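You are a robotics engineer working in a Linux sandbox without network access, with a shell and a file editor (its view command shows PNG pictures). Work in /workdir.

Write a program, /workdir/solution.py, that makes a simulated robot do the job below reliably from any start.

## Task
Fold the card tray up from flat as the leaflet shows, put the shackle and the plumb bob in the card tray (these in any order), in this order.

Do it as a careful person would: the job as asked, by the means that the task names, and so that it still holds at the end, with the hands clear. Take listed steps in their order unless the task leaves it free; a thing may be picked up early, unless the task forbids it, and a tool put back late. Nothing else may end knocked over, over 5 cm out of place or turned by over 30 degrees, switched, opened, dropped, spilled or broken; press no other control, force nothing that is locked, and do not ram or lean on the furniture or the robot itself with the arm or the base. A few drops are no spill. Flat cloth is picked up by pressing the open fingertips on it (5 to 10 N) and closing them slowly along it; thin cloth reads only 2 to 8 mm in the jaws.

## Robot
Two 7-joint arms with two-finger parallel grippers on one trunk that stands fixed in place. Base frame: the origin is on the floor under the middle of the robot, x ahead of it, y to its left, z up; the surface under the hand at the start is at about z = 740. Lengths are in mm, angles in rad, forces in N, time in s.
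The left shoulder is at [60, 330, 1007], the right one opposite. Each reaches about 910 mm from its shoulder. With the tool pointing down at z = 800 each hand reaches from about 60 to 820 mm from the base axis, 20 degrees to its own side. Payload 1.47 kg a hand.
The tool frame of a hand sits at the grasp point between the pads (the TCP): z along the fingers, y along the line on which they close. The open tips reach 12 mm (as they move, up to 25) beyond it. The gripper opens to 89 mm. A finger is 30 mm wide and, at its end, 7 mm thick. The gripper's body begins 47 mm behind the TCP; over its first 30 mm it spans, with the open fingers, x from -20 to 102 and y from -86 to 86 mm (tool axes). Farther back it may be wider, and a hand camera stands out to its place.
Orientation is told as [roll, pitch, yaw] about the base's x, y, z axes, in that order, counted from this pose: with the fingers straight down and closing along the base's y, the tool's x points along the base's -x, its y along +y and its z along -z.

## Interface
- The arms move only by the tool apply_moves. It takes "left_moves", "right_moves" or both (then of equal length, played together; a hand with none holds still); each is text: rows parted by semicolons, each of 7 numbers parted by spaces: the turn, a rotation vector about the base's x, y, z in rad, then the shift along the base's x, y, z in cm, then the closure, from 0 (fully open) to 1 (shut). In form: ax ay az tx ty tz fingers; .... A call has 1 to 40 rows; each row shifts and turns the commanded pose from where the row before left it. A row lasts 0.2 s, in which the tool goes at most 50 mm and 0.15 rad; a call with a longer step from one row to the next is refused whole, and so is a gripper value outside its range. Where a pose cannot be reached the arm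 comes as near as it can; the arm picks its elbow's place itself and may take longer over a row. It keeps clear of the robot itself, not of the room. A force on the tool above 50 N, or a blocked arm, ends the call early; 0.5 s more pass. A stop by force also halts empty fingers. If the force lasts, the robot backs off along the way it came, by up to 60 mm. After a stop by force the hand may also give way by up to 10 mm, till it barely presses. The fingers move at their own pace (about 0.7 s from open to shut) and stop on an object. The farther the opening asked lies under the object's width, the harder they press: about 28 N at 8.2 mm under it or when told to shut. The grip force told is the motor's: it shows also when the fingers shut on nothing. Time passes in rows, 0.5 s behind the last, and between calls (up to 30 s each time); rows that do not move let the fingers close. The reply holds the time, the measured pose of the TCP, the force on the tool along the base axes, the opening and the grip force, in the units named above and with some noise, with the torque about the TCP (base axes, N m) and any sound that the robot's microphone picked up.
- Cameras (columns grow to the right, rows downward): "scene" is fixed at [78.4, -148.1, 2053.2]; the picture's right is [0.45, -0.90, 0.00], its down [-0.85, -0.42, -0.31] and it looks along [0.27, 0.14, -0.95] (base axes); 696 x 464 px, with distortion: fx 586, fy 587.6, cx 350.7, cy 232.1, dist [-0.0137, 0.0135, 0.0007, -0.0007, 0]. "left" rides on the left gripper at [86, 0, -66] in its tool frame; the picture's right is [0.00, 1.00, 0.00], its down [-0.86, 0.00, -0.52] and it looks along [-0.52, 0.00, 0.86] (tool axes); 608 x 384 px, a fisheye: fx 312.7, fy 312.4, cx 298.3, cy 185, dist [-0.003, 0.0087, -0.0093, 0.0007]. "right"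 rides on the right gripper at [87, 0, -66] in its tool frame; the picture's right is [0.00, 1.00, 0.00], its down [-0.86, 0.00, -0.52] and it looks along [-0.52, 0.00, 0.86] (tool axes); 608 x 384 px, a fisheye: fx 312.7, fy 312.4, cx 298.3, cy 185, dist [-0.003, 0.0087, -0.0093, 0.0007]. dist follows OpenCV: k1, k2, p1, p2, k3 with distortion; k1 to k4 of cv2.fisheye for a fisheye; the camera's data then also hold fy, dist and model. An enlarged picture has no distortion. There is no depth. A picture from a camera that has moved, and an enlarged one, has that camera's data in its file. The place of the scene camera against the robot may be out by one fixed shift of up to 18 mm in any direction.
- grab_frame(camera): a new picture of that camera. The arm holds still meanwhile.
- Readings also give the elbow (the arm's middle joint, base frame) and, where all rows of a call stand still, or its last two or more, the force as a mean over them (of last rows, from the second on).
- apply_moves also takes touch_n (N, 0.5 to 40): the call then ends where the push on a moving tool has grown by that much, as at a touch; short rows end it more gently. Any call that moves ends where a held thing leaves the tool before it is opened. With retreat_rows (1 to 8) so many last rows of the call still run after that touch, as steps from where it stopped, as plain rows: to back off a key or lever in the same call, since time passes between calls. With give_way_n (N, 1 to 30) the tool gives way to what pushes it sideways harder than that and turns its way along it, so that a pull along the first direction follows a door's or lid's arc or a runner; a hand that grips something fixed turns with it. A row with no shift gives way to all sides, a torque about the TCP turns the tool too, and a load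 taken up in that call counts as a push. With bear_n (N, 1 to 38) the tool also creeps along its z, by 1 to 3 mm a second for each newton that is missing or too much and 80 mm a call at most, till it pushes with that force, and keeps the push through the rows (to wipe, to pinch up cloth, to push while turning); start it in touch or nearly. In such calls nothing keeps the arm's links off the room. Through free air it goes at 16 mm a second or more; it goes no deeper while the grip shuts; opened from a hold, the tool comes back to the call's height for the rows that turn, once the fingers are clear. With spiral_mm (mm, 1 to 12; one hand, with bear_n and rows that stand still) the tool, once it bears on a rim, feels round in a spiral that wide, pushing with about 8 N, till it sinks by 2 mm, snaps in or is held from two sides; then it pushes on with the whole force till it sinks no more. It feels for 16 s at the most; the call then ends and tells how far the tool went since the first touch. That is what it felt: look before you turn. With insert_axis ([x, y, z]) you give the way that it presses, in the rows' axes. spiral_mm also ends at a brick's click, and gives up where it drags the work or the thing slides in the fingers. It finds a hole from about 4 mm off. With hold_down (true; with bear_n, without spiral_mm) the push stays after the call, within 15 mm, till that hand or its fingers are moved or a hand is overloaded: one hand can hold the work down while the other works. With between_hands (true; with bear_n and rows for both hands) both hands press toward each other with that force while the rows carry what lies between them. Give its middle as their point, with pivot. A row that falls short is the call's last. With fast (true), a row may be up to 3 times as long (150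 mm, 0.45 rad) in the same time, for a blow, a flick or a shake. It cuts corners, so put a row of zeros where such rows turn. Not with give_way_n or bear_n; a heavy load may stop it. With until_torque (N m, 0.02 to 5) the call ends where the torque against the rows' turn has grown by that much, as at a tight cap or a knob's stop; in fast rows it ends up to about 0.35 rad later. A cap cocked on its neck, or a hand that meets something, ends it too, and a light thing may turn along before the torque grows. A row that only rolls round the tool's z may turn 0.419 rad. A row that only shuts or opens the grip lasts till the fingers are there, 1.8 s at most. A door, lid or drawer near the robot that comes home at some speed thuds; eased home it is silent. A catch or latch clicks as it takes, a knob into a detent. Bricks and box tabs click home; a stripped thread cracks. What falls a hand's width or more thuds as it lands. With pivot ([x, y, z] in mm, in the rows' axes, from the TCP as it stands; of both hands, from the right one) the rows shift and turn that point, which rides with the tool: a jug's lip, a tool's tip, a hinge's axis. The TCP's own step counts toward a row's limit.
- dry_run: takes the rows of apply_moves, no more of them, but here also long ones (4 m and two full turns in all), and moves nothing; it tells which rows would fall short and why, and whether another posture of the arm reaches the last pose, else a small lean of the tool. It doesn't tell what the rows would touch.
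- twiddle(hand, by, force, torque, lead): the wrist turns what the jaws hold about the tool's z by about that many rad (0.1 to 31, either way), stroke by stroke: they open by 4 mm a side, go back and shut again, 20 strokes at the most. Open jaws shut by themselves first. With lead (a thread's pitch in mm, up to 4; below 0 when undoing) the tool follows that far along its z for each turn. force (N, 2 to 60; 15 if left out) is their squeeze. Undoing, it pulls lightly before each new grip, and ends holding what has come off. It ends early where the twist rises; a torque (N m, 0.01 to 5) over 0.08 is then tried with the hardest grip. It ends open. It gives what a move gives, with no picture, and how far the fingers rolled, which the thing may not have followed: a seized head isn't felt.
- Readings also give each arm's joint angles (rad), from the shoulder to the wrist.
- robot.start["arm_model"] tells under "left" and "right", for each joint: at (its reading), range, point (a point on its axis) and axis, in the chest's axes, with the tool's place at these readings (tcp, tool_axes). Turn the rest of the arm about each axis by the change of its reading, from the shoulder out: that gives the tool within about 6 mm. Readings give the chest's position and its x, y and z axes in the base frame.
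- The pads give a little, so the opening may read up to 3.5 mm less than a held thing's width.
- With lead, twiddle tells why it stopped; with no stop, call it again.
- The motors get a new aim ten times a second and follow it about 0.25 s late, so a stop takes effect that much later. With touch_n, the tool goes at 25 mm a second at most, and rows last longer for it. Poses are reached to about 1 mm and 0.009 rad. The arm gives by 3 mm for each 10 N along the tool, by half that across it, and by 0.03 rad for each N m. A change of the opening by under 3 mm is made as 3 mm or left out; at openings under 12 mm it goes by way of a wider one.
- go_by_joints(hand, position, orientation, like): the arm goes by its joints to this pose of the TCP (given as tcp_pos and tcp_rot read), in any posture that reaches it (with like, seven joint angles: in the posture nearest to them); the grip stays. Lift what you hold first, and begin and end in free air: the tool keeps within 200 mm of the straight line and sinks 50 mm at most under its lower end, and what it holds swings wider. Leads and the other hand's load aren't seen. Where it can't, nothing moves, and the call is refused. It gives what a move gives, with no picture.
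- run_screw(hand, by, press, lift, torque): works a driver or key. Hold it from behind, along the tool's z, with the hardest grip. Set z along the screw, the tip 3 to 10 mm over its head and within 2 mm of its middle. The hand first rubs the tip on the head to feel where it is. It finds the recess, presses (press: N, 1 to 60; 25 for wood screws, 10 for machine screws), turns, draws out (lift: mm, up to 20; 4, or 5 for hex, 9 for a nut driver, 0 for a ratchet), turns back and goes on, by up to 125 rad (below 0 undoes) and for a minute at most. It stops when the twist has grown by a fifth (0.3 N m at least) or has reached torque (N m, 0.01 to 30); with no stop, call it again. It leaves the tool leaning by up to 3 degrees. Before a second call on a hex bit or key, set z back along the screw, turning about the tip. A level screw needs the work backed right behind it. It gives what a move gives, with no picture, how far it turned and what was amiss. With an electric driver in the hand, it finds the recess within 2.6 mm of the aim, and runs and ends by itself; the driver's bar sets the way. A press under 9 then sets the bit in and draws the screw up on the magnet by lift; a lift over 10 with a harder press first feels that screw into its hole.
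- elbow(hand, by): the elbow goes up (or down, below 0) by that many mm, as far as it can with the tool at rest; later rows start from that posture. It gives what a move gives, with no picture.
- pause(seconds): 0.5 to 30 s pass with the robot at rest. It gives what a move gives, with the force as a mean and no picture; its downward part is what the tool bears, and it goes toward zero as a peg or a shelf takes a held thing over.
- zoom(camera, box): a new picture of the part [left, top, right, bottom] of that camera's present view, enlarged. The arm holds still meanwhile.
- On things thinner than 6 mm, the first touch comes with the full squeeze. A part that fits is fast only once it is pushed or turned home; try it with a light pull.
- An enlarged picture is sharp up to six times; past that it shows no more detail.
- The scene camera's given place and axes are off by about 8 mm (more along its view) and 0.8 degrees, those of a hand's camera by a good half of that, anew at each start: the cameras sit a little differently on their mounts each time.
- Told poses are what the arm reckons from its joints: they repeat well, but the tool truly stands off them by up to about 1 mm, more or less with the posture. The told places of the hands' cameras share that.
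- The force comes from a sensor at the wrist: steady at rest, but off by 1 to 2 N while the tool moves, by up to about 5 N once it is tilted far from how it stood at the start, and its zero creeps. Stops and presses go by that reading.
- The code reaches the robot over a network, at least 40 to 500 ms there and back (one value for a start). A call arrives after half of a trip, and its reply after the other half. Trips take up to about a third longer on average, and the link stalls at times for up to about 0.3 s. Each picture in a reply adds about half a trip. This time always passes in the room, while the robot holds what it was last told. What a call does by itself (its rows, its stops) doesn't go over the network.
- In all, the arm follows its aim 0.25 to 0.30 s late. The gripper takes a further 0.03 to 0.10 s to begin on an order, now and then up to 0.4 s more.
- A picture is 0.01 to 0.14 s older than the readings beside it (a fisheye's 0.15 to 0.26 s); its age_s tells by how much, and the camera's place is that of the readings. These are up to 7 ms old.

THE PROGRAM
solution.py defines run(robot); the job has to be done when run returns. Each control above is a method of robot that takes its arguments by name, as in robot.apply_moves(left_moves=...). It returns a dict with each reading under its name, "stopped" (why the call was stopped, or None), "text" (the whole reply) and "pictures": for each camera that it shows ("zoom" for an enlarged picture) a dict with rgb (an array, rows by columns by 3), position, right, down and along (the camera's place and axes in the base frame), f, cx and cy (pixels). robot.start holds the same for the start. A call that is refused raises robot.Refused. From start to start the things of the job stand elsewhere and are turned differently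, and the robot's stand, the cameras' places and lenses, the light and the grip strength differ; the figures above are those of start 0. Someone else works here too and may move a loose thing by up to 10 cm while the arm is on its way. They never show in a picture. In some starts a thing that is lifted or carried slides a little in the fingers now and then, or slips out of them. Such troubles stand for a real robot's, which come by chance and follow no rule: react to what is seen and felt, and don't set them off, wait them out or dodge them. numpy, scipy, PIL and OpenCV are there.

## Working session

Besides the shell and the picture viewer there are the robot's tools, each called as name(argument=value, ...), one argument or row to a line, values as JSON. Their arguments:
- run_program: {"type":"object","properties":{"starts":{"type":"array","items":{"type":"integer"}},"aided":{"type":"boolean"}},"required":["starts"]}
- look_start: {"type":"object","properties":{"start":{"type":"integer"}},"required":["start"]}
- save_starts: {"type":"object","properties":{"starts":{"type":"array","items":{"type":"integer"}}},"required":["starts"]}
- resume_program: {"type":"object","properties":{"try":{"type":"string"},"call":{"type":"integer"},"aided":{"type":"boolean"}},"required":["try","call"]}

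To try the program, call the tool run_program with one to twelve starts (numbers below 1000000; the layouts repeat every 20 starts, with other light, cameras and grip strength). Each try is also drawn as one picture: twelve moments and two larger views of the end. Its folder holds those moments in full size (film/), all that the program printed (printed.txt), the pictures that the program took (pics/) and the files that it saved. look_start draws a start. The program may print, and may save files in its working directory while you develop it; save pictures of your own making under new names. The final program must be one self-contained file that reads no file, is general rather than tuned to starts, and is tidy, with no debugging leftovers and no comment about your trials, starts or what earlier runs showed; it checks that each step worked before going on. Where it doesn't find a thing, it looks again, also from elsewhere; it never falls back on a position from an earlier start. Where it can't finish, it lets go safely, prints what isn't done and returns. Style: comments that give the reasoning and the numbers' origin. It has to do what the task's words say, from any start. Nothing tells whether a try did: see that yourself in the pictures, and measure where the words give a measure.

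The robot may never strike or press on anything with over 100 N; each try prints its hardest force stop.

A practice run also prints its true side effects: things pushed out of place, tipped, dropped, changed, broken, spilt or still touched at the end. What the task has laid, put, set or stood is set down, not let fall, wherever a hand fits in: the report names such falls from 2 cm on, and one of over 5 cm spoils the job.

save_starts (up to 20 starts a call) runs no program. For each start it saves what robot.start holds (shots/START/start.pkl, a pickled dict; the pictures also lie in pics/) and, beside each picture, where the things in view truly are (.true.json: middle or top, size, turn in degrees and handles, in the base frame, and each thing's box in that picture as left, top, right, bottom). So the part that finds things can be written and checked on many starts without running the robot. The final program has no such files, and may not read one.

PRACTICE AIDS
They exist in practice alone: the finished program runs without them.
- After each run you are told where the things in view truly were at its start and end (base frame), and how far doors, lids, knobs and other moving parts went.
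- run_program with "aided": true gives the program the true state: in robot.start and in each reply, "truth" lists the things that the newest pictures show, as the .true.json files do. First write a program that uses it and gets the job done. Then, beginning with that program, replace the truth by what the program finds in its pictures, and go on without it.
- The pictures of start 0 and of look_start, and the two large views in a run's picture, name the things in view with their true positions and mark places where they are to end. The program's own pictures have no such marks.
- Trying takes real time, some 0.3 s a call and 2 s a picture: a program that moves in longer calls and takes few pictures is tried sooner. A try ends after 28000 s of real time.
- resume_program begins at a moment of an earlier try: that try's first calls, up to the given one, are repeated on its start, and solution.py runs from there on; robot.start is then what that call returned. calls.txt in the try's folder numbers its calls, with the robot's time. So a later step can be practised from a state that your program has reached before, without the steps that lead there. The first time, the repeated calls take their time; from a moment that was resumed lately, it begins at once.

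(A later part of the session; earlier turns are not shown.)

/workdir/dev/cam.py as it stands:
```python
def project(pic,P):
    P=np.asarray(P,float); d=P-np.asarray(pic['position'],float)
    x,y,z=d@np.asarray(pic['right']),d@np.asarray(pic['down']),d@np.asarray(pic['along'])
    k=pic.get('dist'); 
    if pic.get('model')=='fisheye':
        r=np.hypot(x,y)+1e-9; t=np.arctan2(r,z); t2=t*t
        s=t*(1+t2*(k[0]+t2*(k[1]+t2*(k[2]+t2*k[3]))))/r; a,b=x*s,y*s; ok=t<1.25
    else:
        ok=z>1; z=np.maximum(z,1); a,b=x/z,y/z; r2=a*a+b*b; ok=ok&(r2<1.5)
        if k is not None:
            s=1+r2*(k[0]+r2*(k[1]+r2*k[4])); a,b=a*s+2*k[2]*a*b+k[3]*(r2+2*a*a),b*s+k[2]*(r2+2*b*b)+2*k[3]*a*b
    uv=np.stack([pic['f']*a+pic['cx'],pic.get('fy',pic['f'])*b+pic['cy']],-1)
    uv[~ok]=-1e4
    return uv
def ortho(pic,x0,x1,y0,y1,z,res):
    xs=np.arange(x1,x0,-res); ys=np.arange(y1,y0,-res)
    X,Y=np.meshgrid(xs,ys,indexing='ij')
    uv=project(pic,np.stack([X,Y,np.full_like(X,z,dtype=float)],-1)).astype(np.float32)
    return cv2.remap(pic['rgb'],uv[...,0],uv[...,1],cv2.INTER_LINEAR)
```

View /workdir/v/a.png

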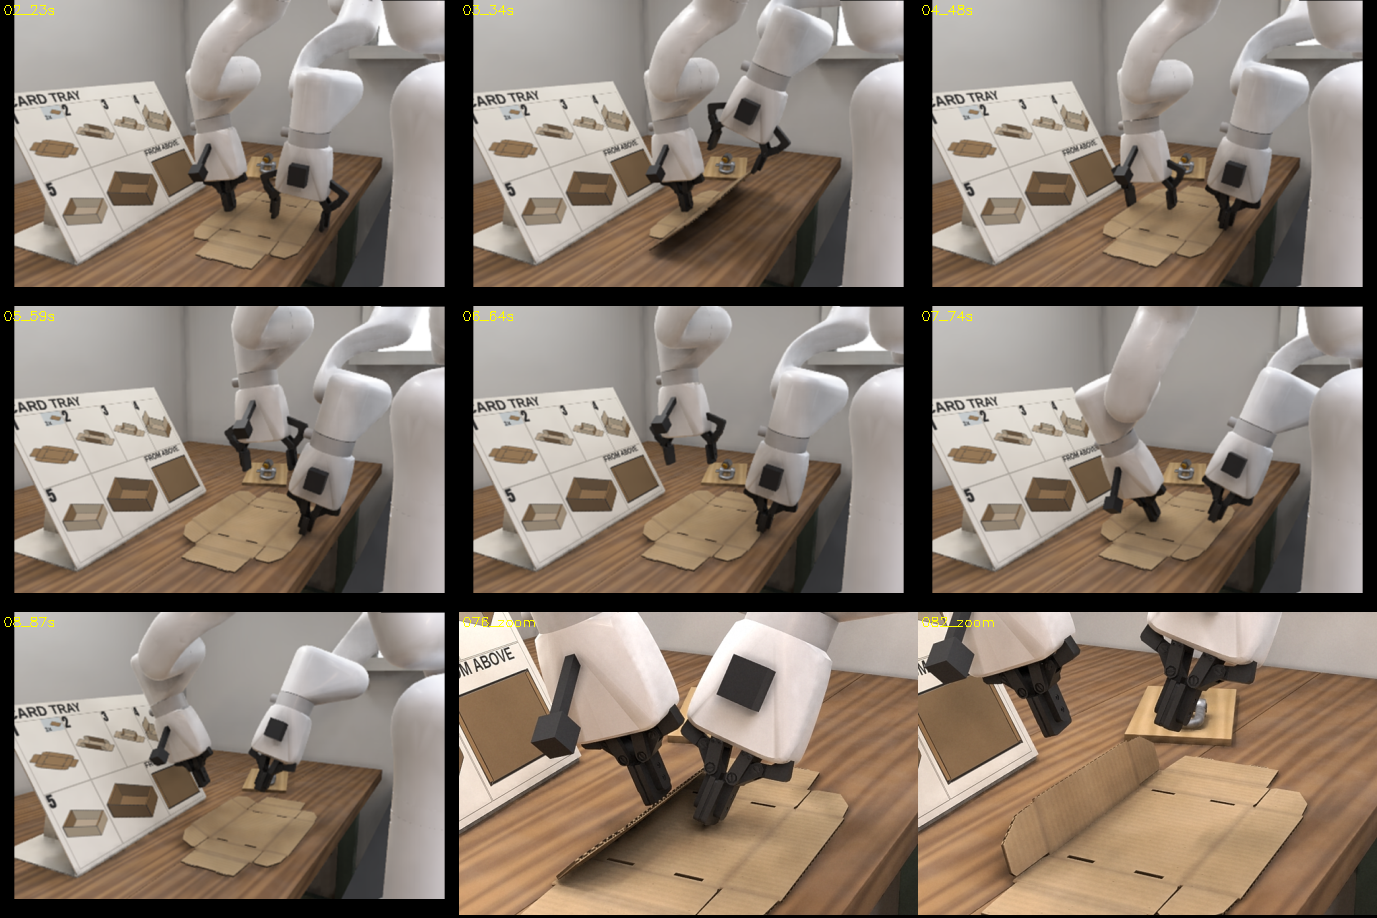

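```bash
cd /workdir; cat > dev/t2.py <<'EOF'
import numpy as np, cv2, json, sys
exec(open('dev/cam.py').read())
def load(f):
    p=json.load(open(f+'.json')); p['rgb']=cv2.imread(f+'.png'); return p
p=load('runs/003_start4/pics/041_left')
a=np.radians(4); c=np.array([434,123.])
res=0.3
us=np.arange(-205,205,res); vs=np.arange(115,-115,-res)
U,V=np.meshgrid(us,vs)
P=np.stack([c[0]+V*np.cos(a)+U*np.sin(a),c[1]+V*np.sin(a)-U*np.cos(a),np.full_like(U,743)],-1)
uv=project(p,P).astype(np.float32)
im=cv2.remap(p['rgb'],uv[...,0],uv[...,1],cv2.INTER_CUBIC)
for u in range(-200,201,10):
    x=int((u+205)/res); cv2.line(im,(x,378),(x,388 if u%50 else 398),(255,0,0)); 
for v in range(-110,111,10):
    y=int((115-v)/res); cv2.line(im,(678,y),(688 if v%50 else 698,y),(255,0,0)); 
cv2.imwrite('v/a.png',im)
import pickle
print([pickle.load(open(f'shots/{s}/start.pkl','rb'))['chest position'] for s in range(0,20,3)])
EOF
python3 dev/t2.py
```

```text
[[0.0, 0.2, 1007.0], [0.1, 0.0, 1006.9], [-0.0, 0.2, 1007.1], [0.1, 0.0, 1007.2], [-0.0, -0.1, 1007.1], [-0.2, 0.1, 1007.0], [0.1, -0.0, 1007.1]]
```

View /workdir/v/a.png

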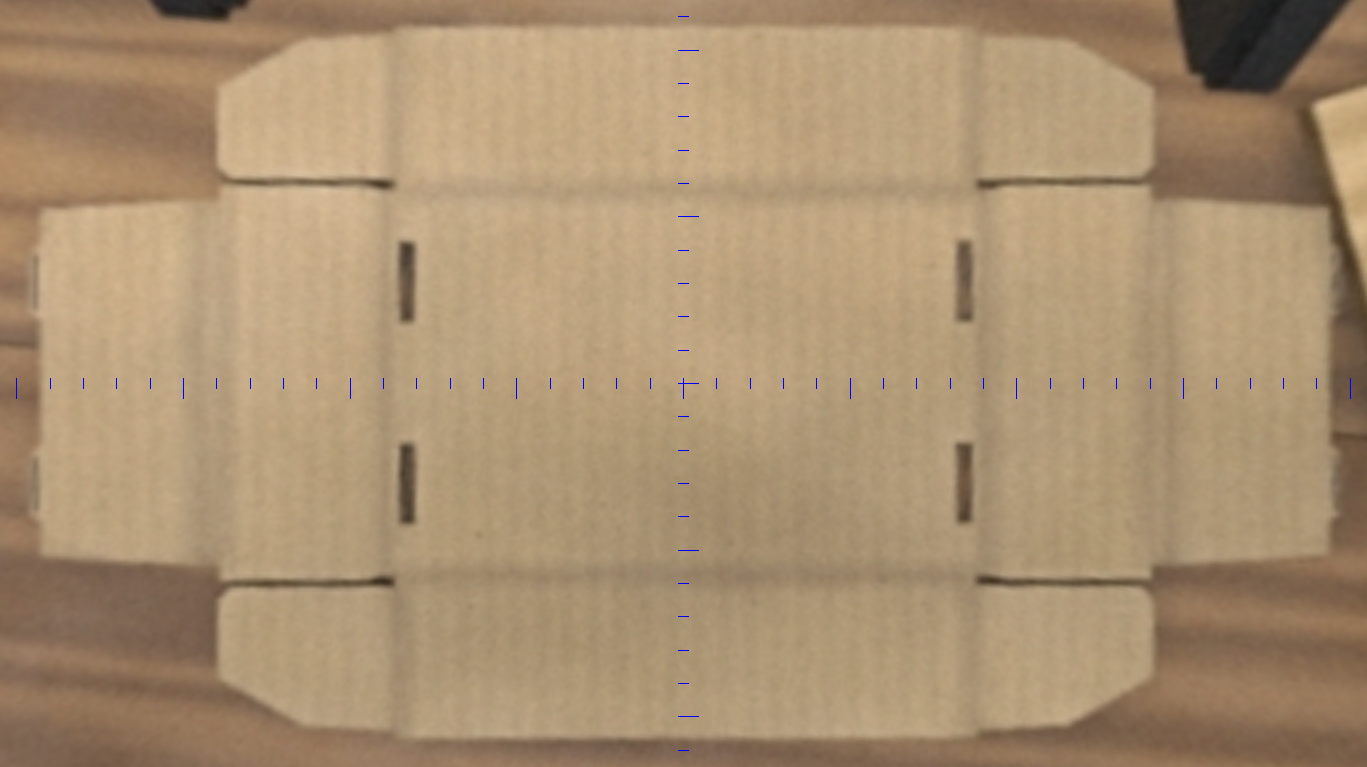

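```bash
cd /workdir; ls; ls dev runs; cat dev/lib0.py; cat dev/lib1.py; cat dev/e4.py; cat dev/cam.py; cat mk mont
```

```text
__pycache__
dev
mk
mont
pics
runs
shots
solution.py
start0
v
dev:
cam.py
e1.py
e2.py
e3.py
e4.py
lib0.py
lib1.py
t1.py
t2.py

runs:
002_start4
003_start4
004_start4
005_start4
006_start4
007_start4
008_start4
009_start4
010_start4
011_start4
012_start4
013_start4
014_start4
015_start4
016_start4
import numpy as np, cv2, time
from scipy.spatial.transform import Rotation as Rot
R0=np.diag([-1.,1.,-1.])
D=np.pi/180
np.set_printoptions(precision=1,suppress=True,linewidth=200)
def rz(a): return Rot.from_rotvec([0,0,a]).as_matrix()
def rv(v): return Rot.from_rotvec(v).as_matrix()
def A(*a): return np.array(a,float)
def f1(v): return '('+','.join('%.1f'%x for x in v)+')'
class Bot:
    def __init__(s,robot):
        s.both=True; s.r=robot; s.last=robot.start; s.truth={}; s.n=0
        s.note(robot.start)
        s.cmd={h:s.pose(h) for h in('left','right')}
        s.grip={h:(0. if s.last[h+'_finger_gap']>85 else 1. if s.last[h+'_finger_gap']<3 else 1-s.last[h+'_finger_gap']/88.8) for h in('left','right')}
    def note(s,r):
        if 'left_tcp_pos' in r: s.last=r
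        for t in r.get('truth') or []: s.truth[t['name']]=t
        return r
    def pose(s,h):
        return np.array(s.last[h+'_tcp_pos'],float), Rot.from_euler('xyz',s.last[h+'_tcp_rot']).as_matrix()@R0
    def force(s,h): return np.array(s.last.get(h+'_mean force',s.last[h+'_force']))
    def go(s,left=None,right=None,step=40,turn=0.13,still=0,**kw):
        """left/right: list of (p,R,grip) waypoints"""
        plan={h:(w if isinstance(w,list) else [w]) for h,w in(('left',left),('right',right)) if w is not None}
        if s.both and not kw.get('bear_n'):
            for h in('left','right'): plan.setdefault(h,[(None,None,None)])
        n=max(len(w) for w in plan.values())
        rows={h:[] for h in plan}; cur={h:s.cmd[h] for h in plan}
        for i in range(n):
            seg={}
            for h,w in plan.items():
                p,R,g=w[min(i,len(w)-1)]
                p=cur[h][0] if p is None else np.array(p,float); R=cur[h][1] if R is None else R
                if g is not None: s.grip[h]=g
                seg[h]=(Rot.from_matrix(R@cur[h][1].T).as_rotvec(),p-cur[h][0]); cur[h]=(p,R)
            k=max(1,max(int(np.ceil(max(np.linalg.norm(a)/turn,np.linalg.norm(d)/step))) for a,d in seg.values()))
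            for h,(a,d) in seg.items(): rows[h]+=[np.r_[a/k,d/k/10,s.grip[h]]]*k
        for h in plan: rows[h]+=[np.r_[np.zeros(6),s.grip[h]]]*still
        N=len(rows[h])
        for i in range(0,N,40):
            args={h+'_moves':';'.join(' '.join('%.5f'%x for x in r) for r in rows[h][i:i+40]) for h in plan}
            r=s.note(s.r.apply_moves(**args,**kw)); s.n+=1
            if r['stopped']: break
        for h in plan:
            moved=np.abs(np.array(rows[h])[:,:6]).sum()>1e-6
            s.cmd[h]=s.pose(h) if (r['stopped'] or kw.get('bear_n') or kw.get('give_way_n')) else cur[h]
        if r['stopped'] and 'as much as was asked' not in r['stopped']: print('   stopped:',r['stopped'])
        if 'sound' in r['text'] or 'heard' in r['text']: print('   ',[l for l in r['text'].split('\n') if 'sound' in l or 'heard' in l])
        return r
    def show(s,tag='',ang=False):
        o=[]
        for h in('left','right'):
            p,R=s.pose(h); o.append('%s e%s F%s'%(h[0],f1(p-s.cmd[h][0]),f1(s.force(h))))
        print(tag,' '.join(o),s.angles() if ang else '')
    def angles(s):
        T=s.truth; g=lambda n:'%d'%round(T['card tray '+n]['now']) if 'card tray '+n in T else '?'
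        c=T['card tray']
        return '@%d,%d,%d %d/%d F%s B%s'%(*c['centre'],c['yaw'],c['tilt'],g('front wall'),g('back wall'))+''.join(' %s:%s,%s;%s,%s,%s'%(e[0].upper(),g(e+' front ear'),g(e+' back ear'),g(e+' outer wall'),g(e+' wall top'),g(e+' inner wall')) for e in('left','right'))
    def pic(s,c='scene'):
        s.n+=1; return s.note(s.r.grab_frame(camera=c))['pictures'][c]
    def zoom(s,box,c='scene'):
        s.n+=1; return s.note(s.r.zoom(camera=c,box=[int(b) for b in box]))['pictures']['zoom']
    def pause(s,t=0.5):
        s.n+=1; return s.note(s.r.pause(seconds=t))
    def tray(s):
        c=s.truth['card tray']; return A(c['centre'][0],c['centre'][1],740.), rz(c['yaw']*D)
def tool(yaw,lean_dir=None,lean=0):
    """tool pointing down with yaw; body leans toward lean_dir (unit xy) by lean"""
    R=rz(yaw)@R0
    if lean: R=rv(np.cross([0,0,1.],np.r_[lean_dir[:2],0])*lean)@R
    return R
TIP=24.8
def at(p,R,off=(0,0,0),g=1.):
    """TCP pose so that the point off (tool axes, from the shut tip's middle) lies at p"""
    return (np.array(p,float)-R@(A(*off)+A(0,0,TIP)),R,g)
class Frame:
    """tray frame: x across (away from robot), y along (left), z up from the table"""
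    def __init__(s,b):
        t=b.truth['card tray']; s.c=A(t['centre'][0],t['centre'][1],740.)
        s.yaw=((t['yaw'])%180-90)*D; s.T=rz(s.yaw)
        s.flip=abs((t['yaw']-90+180)%360-180)>90
    def P(s,x,y,z): return s.c+s.T@A(x,y,z)
    def R(s,yaw,lx=0,ly=0):
        l=np.hypot(lx,ly)
        return tool(s.yaw+yaw*D,s.T@A(lx,ly,0)/max(l,1e-9),l*D)
    def at(s,x,y,z,R,O=(0,0,0),g=1.): return at(s.P(x,y,z),R,O,g)
    def tip(s,b,h,O=(0,0,0)):
        p,R=b.cmd[h]; return s.T.T@(p+R@(A(*O)+A(0,0,TIP))-s.c)
def low(R):
    """height of the shut tip's middle over its lowest point"""
    return 12*abs(R[2,0])+6*abs(R[2,1])+1.0*(1-abs(R[2,2]))
def pad(R,d,gap=88.8):
    """offset of the bottom edge of the pad that lies toward d"""
    return (0,np.sign(R[:,1]@d)*gap/2,{88.8:-12.2,44:-1.1}[gap])
def st(b,t): print(t,f1(b.force('left')),f1(b.force('right')),b.angles())
def proj(pic,P):
    d=P-pic['position']; return A(pic['f']*d@pic['right']/(d@pic['along'])+pic['cx'],pic['f']*d@pic['down']/(d@pic['along'])+pic['cy'])
SCENE={}
def shot(b,P,w=260):
    if not SCENE: SCENE.update(b.r.start['pictures'].get('scene') or b.pic())
    u,v=proj(SCENE,P); k=w*SCENE['f']/np.linalg.norm(P-SCENE['position'])/2
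    return b.zoom([max(0,u-k),max(0,v-k*.66),min(696,u+k),min(464,v+k*.66)])
def tilt(b,H,M,s,first):
    """H holds the wall on side s, M lifts the edge opposite"""
    F=Frame(b); Y={'left':270,'right':-270}
    Rh=F.R(Y[H],s*12); Rm=F.R(Y[M],-s*(5 if first else 8)); O=pad(Rm,F.T@A(-s,0,0))
    b.go(**{H:F.at(s*80,0,70,Rh),M:F.at(-s*112,0,70,Rm,O,0)})
    b.go(**{H:F.at(s*80,0,6,Rh),M:F.at(-s*112,0,8,Rm,O,0)},still=1)
    z0=3
    if first:
        b.go(**{M:F.at(-s*112,0,-5,Rm,O,0)},step=3,touch_n=3); z0=F.tip(b,M,O)[2]-0.3
    b.go(**{H:F.at(s*80,0,3+low(Rh)-11,Rh),M:F.at(-s*112,0,z0,Rm,O,0)},step=5)
    def way(th,dr):
        if first:
            R=F.R(Y[M],-s*(5+th*0.4)); r=160.5-dr
            return F.at(s*(56.5-r*np.cos(th*D)),0,z0+r*np.sin(th*D),R,O,0)
        r=157-dr; a=(th+7)*D
        return F.at(s*(56.5-r*np.cos(a)),0,r*np.sin(a)-15+th*0.08,Rm,O,0)
    if first: S=((0,5),(3,6),(8,9),(15,11),(25,11),(35,11),(45,10),(55,10),(60,10))
    else: S=((0,3),(5,5),(15,6),(25,6),(35,6),(45,6),(55,6),(58,6))
    for th,dr in S:
        b.go(**{M:way(th,dr)},step=12)
        if th in (15,35,55): st(b,'tilt %d'%th)
    b.go(**{M:[way(45,8),way(35,2),way(30,-15)]},step=12); st(b,'back')
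    b.go(**{H:F.at(s*80,0,6,Rh),M:(b.cmd[M][0]+F.T@A(-s*10,0,40),None,None)},step=5)
    b.go(**{H:[F.at(s*80,0,30,Rh),F.at(s*80,0,80,Rh)]},step=15); st(b,'free')
def fold(b,H,M,s,top):
    """M folds the long wall on side s"""
    F=Frame(b); Y={'left':270,'right':-270}; q={'left':1,'right':-1}
    Rh=F.R(Y[H],-s*15,q[H]*20); Rm=F.R(Y[M],s*20,q[M]*10); O=(0,np.sign(Rm[:,1]@F.T@A(-s,0,0))*7,0)
    b.go(**{H:F.at(-s*5,q[H]*10,80,Rh),M:F.at(s*115,0,80,Rm,O)},still=2)
    b.go(**{H:F.at(-s*5,q[H]*10,6+low(Rh),Rh),M:F.at(s*115,0,12,Rm,O)})
    b.go(**{H:F.at(-s*5,q[H]*10,3+low(Rh)-12,Rh),M:F.at(s*105,0,9,Rm,O)},step=5)
    for x,z in ((92,9),(86,15),(78,24),(68,32),(56,36))+tuple((56.5+38*np.cos(a*D),38*np.sin(a*D)) for a in np.arange(110,top+1,10)):
        b.go(**{M:F.at(s*x,0,z,Rm,O)},step=8); st(b,'fold %d'%x)
    shot(b,F.P(0,0,50),400)
    b.go(**{M:[F.at(s*80,0,36,Rm,O),F.at(s*90,0,80,Rm,O)]},step=15); st(b,'rel')
    b.go(**{H:F.at(-s*5,q[H]*10,90,Rh)},step=15)
def run(robot):
    b=Bot(robot)
    Rl=tool(0)
    b.go(left=at(A(434,123,770),Rl),still=3)
    b.go(left=[at(A(434,123,739),Rl),at(A(345,160,739),Rl),at(A(345,160,850),Rl)],step=10)
    b.go(left=[(A(450,230,900),tool(a*D),1) for a in(90,180,270)],right=[(A(300,0,900),tool(-a*D),0) for a in(90,180,270)])
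    tilt(b,'left','right',1,True)
    tilt(b,'right','left',-1,False)
    fold(b,'left','right',-1,130)
    fold(b,'right','left',1,140)
    b.pause(10); st(b,'10s'); shot(b,Frame(b).P(0,0,50),400)
def project(pic,P):
    P=np.asarray(P,float); d=P-np.asarray(pic['position'],float)
    x,y,z=d@np.asarray(pic['right']),d@np.asarray(pic['down']),d@np.asarray(pic['along'])
    k=pic.get('dist'); 
    if pic.get('model')=='fisheye':
        r=np.hypot(x,y)+1e-9; t=np.arctan2(r,z); t2=t*t
        s=t*(1+t2*(k[0]+t2*(k[1]+t2*(k[2]+t2*k[3]))))/r; a,b=x*s,y*s; ok=t<1.25
    else:
        ok=z>1; z=np.maximum(z,1); a,b=x/z,y/z; r2=a*a+b*b; ok=ok&(r2<1.5)
        if k is not None:
            s=1+r2*(k[0]+r2*(k[1]+r2*k[4])); a,b=a*s+2*k[2]*a*b+k[3]*(r2+2*a*a),b*s+k[2]*(r2+2*b*b)+2*k[3]*a*b
    uv=np.stack([pic['f']*a+pic['cx'],pic.get('fy',pic['f'])*b+pic['cy']],-1)
    uv[~ok]=-1e4
    return uv
def ortho(pic,x0,x1,y0,y1,z,res):
    xs=np.arange(x1,x0,-res); ys=np.arange(y1,y0,-res)
    X,Y=np.meshgrid(xs,ys,indexing='ij')
    uv=project(pic,np.stack([X,Y,np.full_like(X,z,dtype=float)],-1)).astype(np.float32)
    return cv2.remap(pic['rgb'],uv[...,0],uv[...,1],cv2.INTER_LINEAR)
#!/bin/bash
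cd /workdir; cat "$@" > solution.py; python3 -m py_compile solution.py
#!/usr/bin/env python3
# mont out cols scale files...
import sys, cv2, numpy as np, os
out,cols,sc=sys.argv[1],int(sys.argv[2]),float(sys.argv[3]); ims=[]
for f in sys.argv[4:]:
    im=cv2.imread(f); w=int(696*sc); h=int(464*sc)
    k=min(w/im.shape[1],h/im.shape[0]); im=cv2.resize(im,None,fx=k,fy=k,interpolation=cv2.INTER_AREA if k<1 else cv2.INTER_CUBIC)[:h,:w]
    c=np.zeros((h,w,3),np.uint8); c[:im.shape[0],:im.shape[1]]=im
    cv2.putText(c,os.path.basename(f)[:-4],(3,14),0,0.45,(0,255,255),1); ims.append(c)
while len(ims)%cols: ims.append(ims[0]*0)
cv2.imwrite('/workdir/v/'+out+'.png',np.vstack([np.hstack(ims[i:i+cols]) for i in range(0,len(ims),cols)]))
```

View /workdir/start0/pics/000_scene.png

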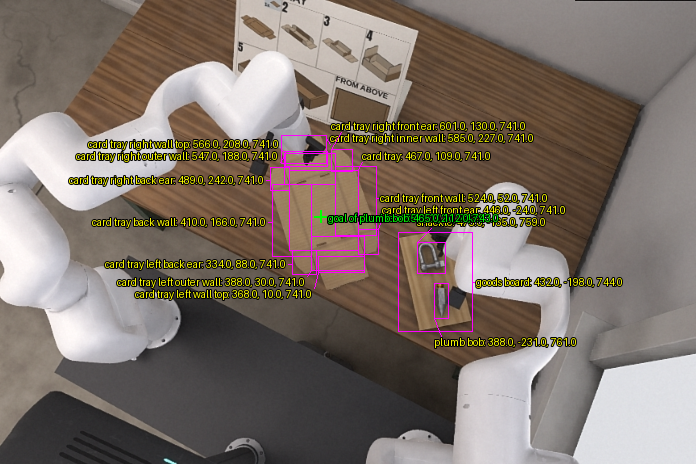

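```bash
cd /workdir; cat shots/4/pics/000_scene.true.json | python3 -c "
import json,sys
d=json.load(sys.stdin)
for t in (d if isinstance(d,list) else d.get('things',d)): print(t)
"; ls v; cat runs/016_start4/calls.txt | tail -40; cat runs/016_start4/printed.txt | tail -30
```

```text
{'name': 'card tray', 'centre': [434.0, 123.0, 741.0], 'size': [176.0, 113.0, 3.0], 'yaw': 94.0, 'tilt': 0, 'foot_top_z': [740.0, 743.0], 'box': [297, 307, 427, 368]}
{'name': 'shackle', 'centre': [490.0, -125.0, 759.0], 'size': [59.0, 74.0, 25.0], 'yaw': 21.0, 'tilt': 1, 'foot_top_z': [745.0, 772.0], 'box': [391, 260, 423, 282]}
{'name': 'card tray inside', 'top': [430.0, 123.0, 743.0], 'size': [132.0, 86.0], 'yaw': 94.0}
{'name': 'plumb bob', 'centre': [529.0, -227.0, 761.0], 'size': [76.0, 28.0, 24.0], 'yaw': 101.0, 'tilt': 0, 'foot_top_z': [749.0, 773.0], 'box': [401, 247, 419, 264]}
{'name': 'goods board', 'centre': [509.0, -175.0, 744.0], 'size': [120.0, 220.0, 9.0], 'yaw': 21.0, 'tilt': 0, 'foot_top_z': [740.0, 749.0], 'box': [368, 253, 443, 294]}
{'name': 'card tray left inner wall', 'centre': [446.0, -43.0, 741.0], 'handles': [[447.0, -58.0, 741.0]], 'moves': 'turns', 'axis': [-1.0, -0.07, 0.0], 'pivot': [444.0, -19.0, 741.0], 'now': -0.0, 'shut_open': [90.0, 0.0], 'box': [373, 290, 444, 308]}
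{'name': 'card tray right outer wall', 'centre': [426.0, 236.0, 741.0], 'moves': 'turns', 'axis': [1.0, 0.07, 0.0], 'pivot': [428.0, 212.0, 741.0], 'now': 0.0, 'shut_open': [90.0, 0.0], 'box': [275, 349, 378, 385]}
{'name': 'card tray right wall top', 'centre': [424.0, 263.0, 741.0], 'moves': 'turns', 'axis': [1.0, 0.07, 0.0], 'pivot': [424.0, 259.0, 741.0], 'now': -0.0, 'shut_open': [90.0, 0.0], 'box': [276, 365, 358, 386]}
{'name': 'card tray right back ear', 'centre': [347.0, 227.0, 741.0], 'handles': [[350.0, 247.0, 741.0]], 'moves': 'turns', 'axis': [1.0, 0.07, 0.0], 'pivot': [347.0, 202.0, 741.0], 'now': -0.0, 'shut_open': [90.0, 0.0], 'box': [364, 366, 414, 391]}
{'name': 'card tray right inner wall', 'centre': [422.0, 290.0, 741.0], 'handles': [[421.0, 305.0, 741.0]], 'moves': 'turns', 'axis': [1.0, 0.07, 0.0], 'pivot': [424.0, 266.0, 741.0], 'now': -0.0, 'shut_open': [90.0, 0.0], 'box': [255, 366, 356, 404]}
{'name': 'card tray left wall top', 'centre': [444.0, -16.0, 741.0], 'moves': 'turns', 'axis': [-1.0, -0.07, 0.0], 'pivot': [444.0, -12.0, 741.0], 'now': -0.0, 'shut_open': [90.0, 0.0], 'box': [372, 298, 437, 308]}
{'name': 'card tray right front ear', 'centre': [505.0, 238.0, 741.0], 'handles': [[500.0, 258.0, 741.0]], 'moves': 'turns', 'axis': [1.0, 0.07, 0.0], 'pivot': [509.0, 214.0, 741.0], 'now': -0.0, 'shut_open': [90.0, 0.0], 'box': [255, 342, 296, 365]}
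{'name': 'card tray back wall', 'centre': [354.0, 118.0, 741.0], 'moves': 'turns', 'axis': [-0.07, 1.0, 0.0], 'pivot': [378.0, 119.0, 741.0], 'now': -0.0, 'shut_open': [90.0, 0.0], 'box': [379, 320, 458, 375]}
{'name': 'leaflet', 'centre': [653.0, 266.0, 873.0], 'size': [420.0, 193.0, 265.0], 'yaw': -85.0, 'tilt': 0, 'foot_top_z': [740.0, 1005.0], 'box': [-1, 131, 310, 430]}
{'name': 'card tray front wall', 'centre': [514.0, 129.0, 741.0], 'moves': 'turns', 'axis': [0.07, -1.0, 0.0], 'pivot': [490.0, 127.0, 741.0], 'now': -0.0, 'shut_open': [90.0, 0.0], 'box': [267, 303, 356, 349]}
{'name': 'card tray left outer wall', 'centre': [442.0, 11.0, 741.0], 'moves': 'turns', 'axis': [-1.0, -0.07, 0.0], 'pivot': [440.0, 35.0, 741.0], 'now': 0.0, 'shut_open': [90.0, 0.0], 'box': [357, 298, 439, 320]}
a.png
sc0.png
sc12.png
sc18.png
sc6.png
25 52.1 s apply_moves
26 53.5 s apply_moves
27 55.0 s apply_moves
28 56.5 s apply_moves
29 57.6 s apply_moves
30 58.6 s apply_moves
31 61.1 s apply_moves
32 63.8 s apply_moves
33 65.8 s apply_moves
34 67.7 s apply_moves
35 69.0 s apply_moves
36 70.3 s apply_moves
37 71.8 s apply_moves
38 73.1 s apply_moves
39 74.3 s apply_moves
40 75.6 s apply_moves
41 76.9 s apply_moves
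42 78.1 s apply_moves
43 79.2 s apply_moves
44 80.3 s apply_moves
45 80.6 s zoom
46 83.2 s apply_moves
47 85.3 s apply_moves
48 87.3 s apply_moves
49 88.6 s apply_moves
50 90.0 s apply_moves
51 92.3 s apply_moves
52 93.6 s apply_moves
53 95.5 s apply_moves
54 97.3 s apply_moves
55 99.0 s apply_moves
56 100.3 s apply_moves
57 101.9 s apply_moves
58 103.0 s apply_moves
59 104.1 s apply_moves
60 104.4 s zoom
61 107.0 s apply_moves
62 109.2 s apply_moves
63 120.1 s pause
64 120.4 s zoom
tilt 55 (2.7,2.3,15.6) (-9.8,-4.0,7.1) @380,154,779 93/42 F41 B7 L:0,0;1,0,0 R:0,0;1,0,0
back (1.7,1.8,15.9) (-0.1,-0.2,0.1) @366,153,755 93/13 F13 B1 L:0,0;1,0,0 R:0,0;1,0,0
free (0.2,-0.4,0.4) (-0.5,-0.3,-0.2) @361,153,741 93/0 F14 B1 L:0,0;1,0,0 R:0,0;1,0,0
   stopped: stopped in row 3 (right hand): the force on the tool passed its limit at 83 N (the readings are from after the stop); the commanded pose is now the measured one
tilt 15 (0.2,-0.5,0.5) (-7.3,-1.3,17.5) @379,158,742 92/0 F26 B0 L:0,1;1,0,0 R:0,1;0,0,0
tilt 35 (0.1,-0.1,0.6) (-7.1,-1.2,17.5) @379,158,742 92/0 F26 B0 L:0,1;1,0,0 R:0,1;0,0,0
tilt 55 (8.1,0.9,0.9) (-8.5,-1.5,15.9) @379,159,742 92/0 F26 B0 L:0,1;1,0,0 R:0,1;0,0,0
back (-0.3,-0.2,0.0) (-6.0,-0.6,16.2) @380,159,742 92/0 F26 B0 L:0,1;1,0,0 R:0,1;0,0,0
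free (0.1,-0.2,0.3) (-0.3,0.0,-0.1) @382,154,742 92/0 F26 B0 L:0,1;1,0,0 R:0,1;0,0,0
   stopped: stopped in row 3 (left hand): the force on the tool passed its limit at 64 N (the readings are from after the stop); the commanded pose is now the measured one
fold 92 (-0.6,1.8,6.0) (-0.1,-0.2,0.3) @385,154,741 92/0 F26 B0 L:0,1;0,0,0 R:0,1;0,0,0
fold 86 (-0.8,1.7,5.8) (-0.5,-0.2,-0.6) @385,154,741 92/0 F26 B0 L:0,1;0,0,0 R:0,1;0,0,0
fold 78 (-0.7,1.6,6.2) (-0.3,0.1,-0.2) @385,154,741 92/0 F26 B0 L:0,1;0,0,0 R:0,1;0,0,0
fold 68 (-0.7,1.7,6.0) (-0.4,0.1,-0.2) @385,154,741 92/0 F26 B0 L:0,1;0,0,0 R:0,1;0,0,0
fold 56 (-0.6,1.4,5.6) (-0.7,0.0,-0.5) @385,154,741 92/0 F26 B0 L:0,1;0,0,0 R:0,1;0,0,0
fold 43 (-0.5,1.7,5.8) (-0.9,0.3,-0.4) @385,154,741 92/0 F26 B0 L:0,1;0,0,0 R:0,1;0,0,0
fold 37 (-0.6,1.6,6.0) (-0.6,0.3,0.0) @385,154,741 92/0 F26 B0 L:0,1;0,0,0 R:0,1;0,0,0
fold 32 (-0.5,1.4,6.0) (-0.4,-0.1,-0.1) @385,154,741 92/0 F26 B0 L:0,1;0,0,0 R:0,1;0,0,0
rel (-0.5,1.5,6.0) (-0.4,-0.3,-0.4) @385,154,741 92/0 F26 B0 L:0,1;0,0,0 R:0,1;0,0,0
fold 92 (4.0,-0.2,1.4) (-1.8,-2.3,15.0) @386,156,741 92/0 F42 B0 L:0,1;0,0,0 R:0,1;0,0,0
fold 86 (4.5,0.3,0.9) (-1.0,-2.6,15.1) @386,156,741 92/0 F51 B0 L:0,1;0,0,0 R:0,1;0,0,0
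fold 78 (2.9,0.5,-2.3) (-1.7,-0.6,14.3) @386,156,741 92/0 F66 B0 L:0,1;0,0,0 R:0,1;0,0,0
fold 68 (3.5,0.3,-1.4) (-1.8,-1.4,14.0) @385,157,741 92/0 F81 B0 L:0,1;0,0,0 R:0,1;0,0,0
fold 56 (3.8,0.5,-0.2) (-2.4,-1.5,15.4) @384,157,741 93/0 F96 B0 L:0,1;0,0,0 R:0,1;0,0,0
fold 43 (4.2,0.0,0.0) (-2.4,-1.0,13.9) @384,157,741 93/0 F110 B0 L:0,1;0,0,0 R:0,1;0,0,0
fold 37 (5.0,0.2,0.5) (-1.5,-1.8,13.9) @383,157,741 93/0 F119 B0 L:0,1;0,0,0 R:0,1;0,0,0
fold 32 (4.3,1.0,3.1) (-3.2,-2.0,14.4) @383,157,741 93/0 F128 B0 L:0,1;0,0,0 R:0,1;0,0,0
fold 27 (5.3,1.2,6.9) (-2.0,-0.8,13.5) @383,157,741 93/0 F136 B0 L:-2,1;0,0,0 R:-2,1;0,0,0
rel (-0.1,-0.5,1.0) (-1.1,0.1,13.5) @383,157,741 93/0 F73 B0 L:-1,1;0,0,0 R:-1,1;0,0,0
10s (0.1,-0.6,1.0) (-0.3,0.2,-0.3) @381,155,741 93/0 F73 B0 L:-1,1;0,0,0 R:-1,1;0,0,0
```

```bash
cd /workdir; ls runs/016_start4 runs/016_start4/pics runs/016_start4/film; ls runs/016_start4/*.png; cat dev/t2.py; cat dev/t1.py; nproc; python3 -c "import mujoco" ; pip list 2>/dev/null | head -50
```

```text
runs/016_start4:
calls.txt
film
film.png
pics
printed.txt
solution.py

runs/016_start4/film:
00_0s.png
01_18s.png
02_23s.png
03_34s.png
04_48s.png
05_59s.png
06_64s.png
07_74s.png
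08_87s.png
09_99s.png
10_104s.png
11_121s.png

runs/016_start4/pics:
000_left.json
000_left.png
000_right.json
000_right.png
000_scene.json
000_scene.png
058_zoom.json
058_zoom.png
076_zoom.json
076_zoom.png
082_zoom.json
082_zoom.png
runs/016_start4/film.png
import numpy as np, cv2, json, sys
exec(open('dev/cam.py').read())
def load(f):
    p=json.load(open(f+'.json')); p['rgb']=cv2.imread(f+'.png'); return p
p=load('runs/003_start4/pics/041_left')
a=np.radians(4); c=np.array([434,123.])
res=0.3
us=np.arange(-205,205,res); vs=np.arange(115,-115,-res)
U,V=np.meshgrid(us,vs)
P=np.stack([c[0]+V*np.cos(a)+U*np.sin(a),c[1]+V*np.sin(a)-U*np.cos(a),np.full_like(U,743)],-1)
uv=project(p,P).astype(np.float32)
im=cv2.remap(p['rgb'],uv[...,0],uv[...,1],cv2.INTER_CUBIC)
for u in range(-200,201,10):
    x=int((u+205)/res); cv2.line(im,(x,378),(x,388 if u%50 else 398),(255,0,0)); 
for v in range(-110,111,10):
    y=int((115-v)/res); cv2.line(im,(678,y),(688 if v%50 else 698,y),(255,0,0)); 
cv2.imwrite('v/a.png',im)
import pickle
print([pickle.load(open(f'shots/{s}/start.pkl','rb'))['chest position'] for s in range(0,20,3)])
import numpy as np, cv2, pickle
exec(open('dev/cam.py').read())
ims=[]
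for s in range(20):
    d=pickle.load(open(f'shots/{s}/start.pkl','rb'))
    im=ortho(d['pictures']['scene'],50,850,-500,500,740,3.)[:,:,::-1].copy()
    for x in range(100,850,100): cv2.line(im,(0,int((850-x)/3)),(6,int((850-x)/3)),(0,255,255)); cv2.line(im,(163,int((850-x)/3)),(169,int((850-x)/3)),(0,255,255))
    cv2.putText(im,str(s),(10,20),0,0.7,(0,0,255),2); ims.append(im)
cv2.imwrite('v/a.png',np.vstack([np.hstack(ims[i:i+4]) for i in range(0,20,4)]))
2
```

View /workdir/v/a.png

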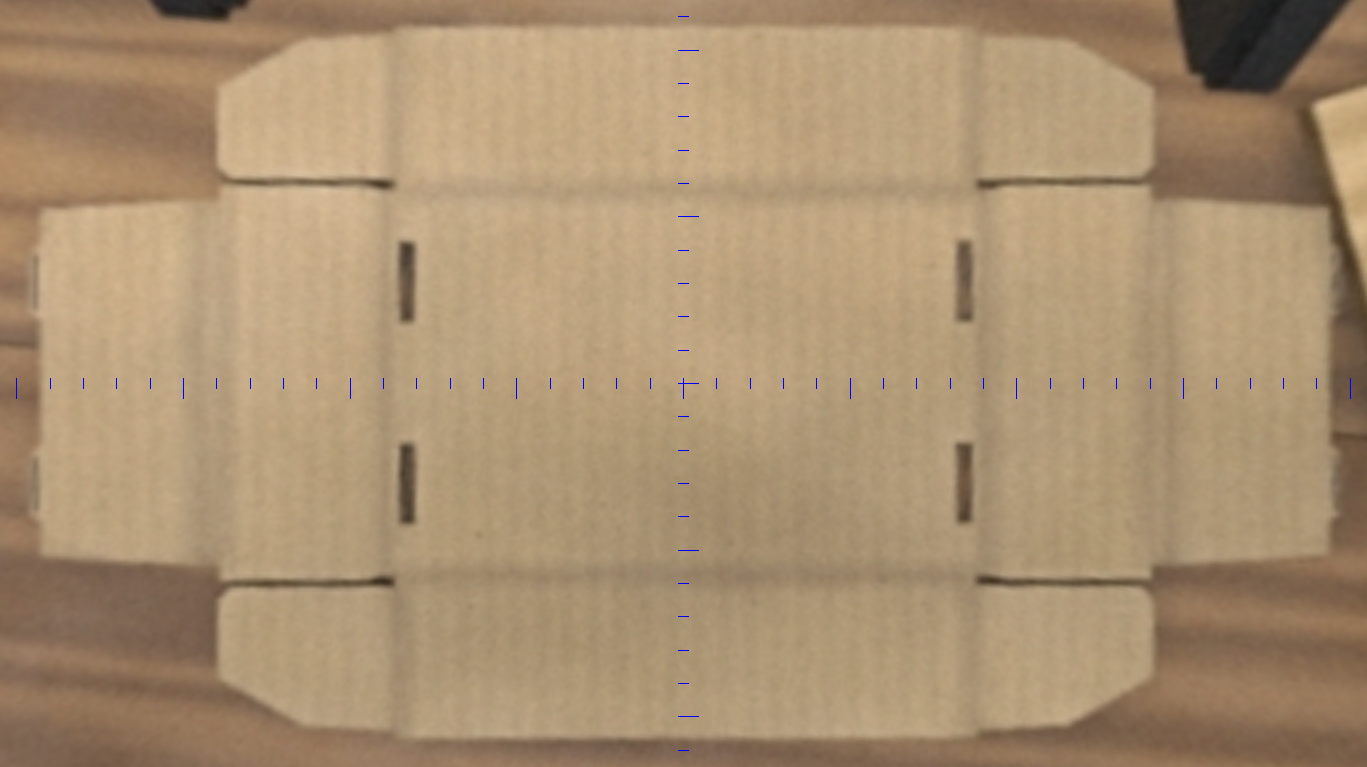

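```bash
cd /workdir; ./mont b 2 1 runs/016_start4/pics/076_zoom.png runs/016_start4/pics/082_zoom.png runs/016_start4/film/09_99s.png runs/016_start4/film/03_34s.png
```

```text
(no output)
```

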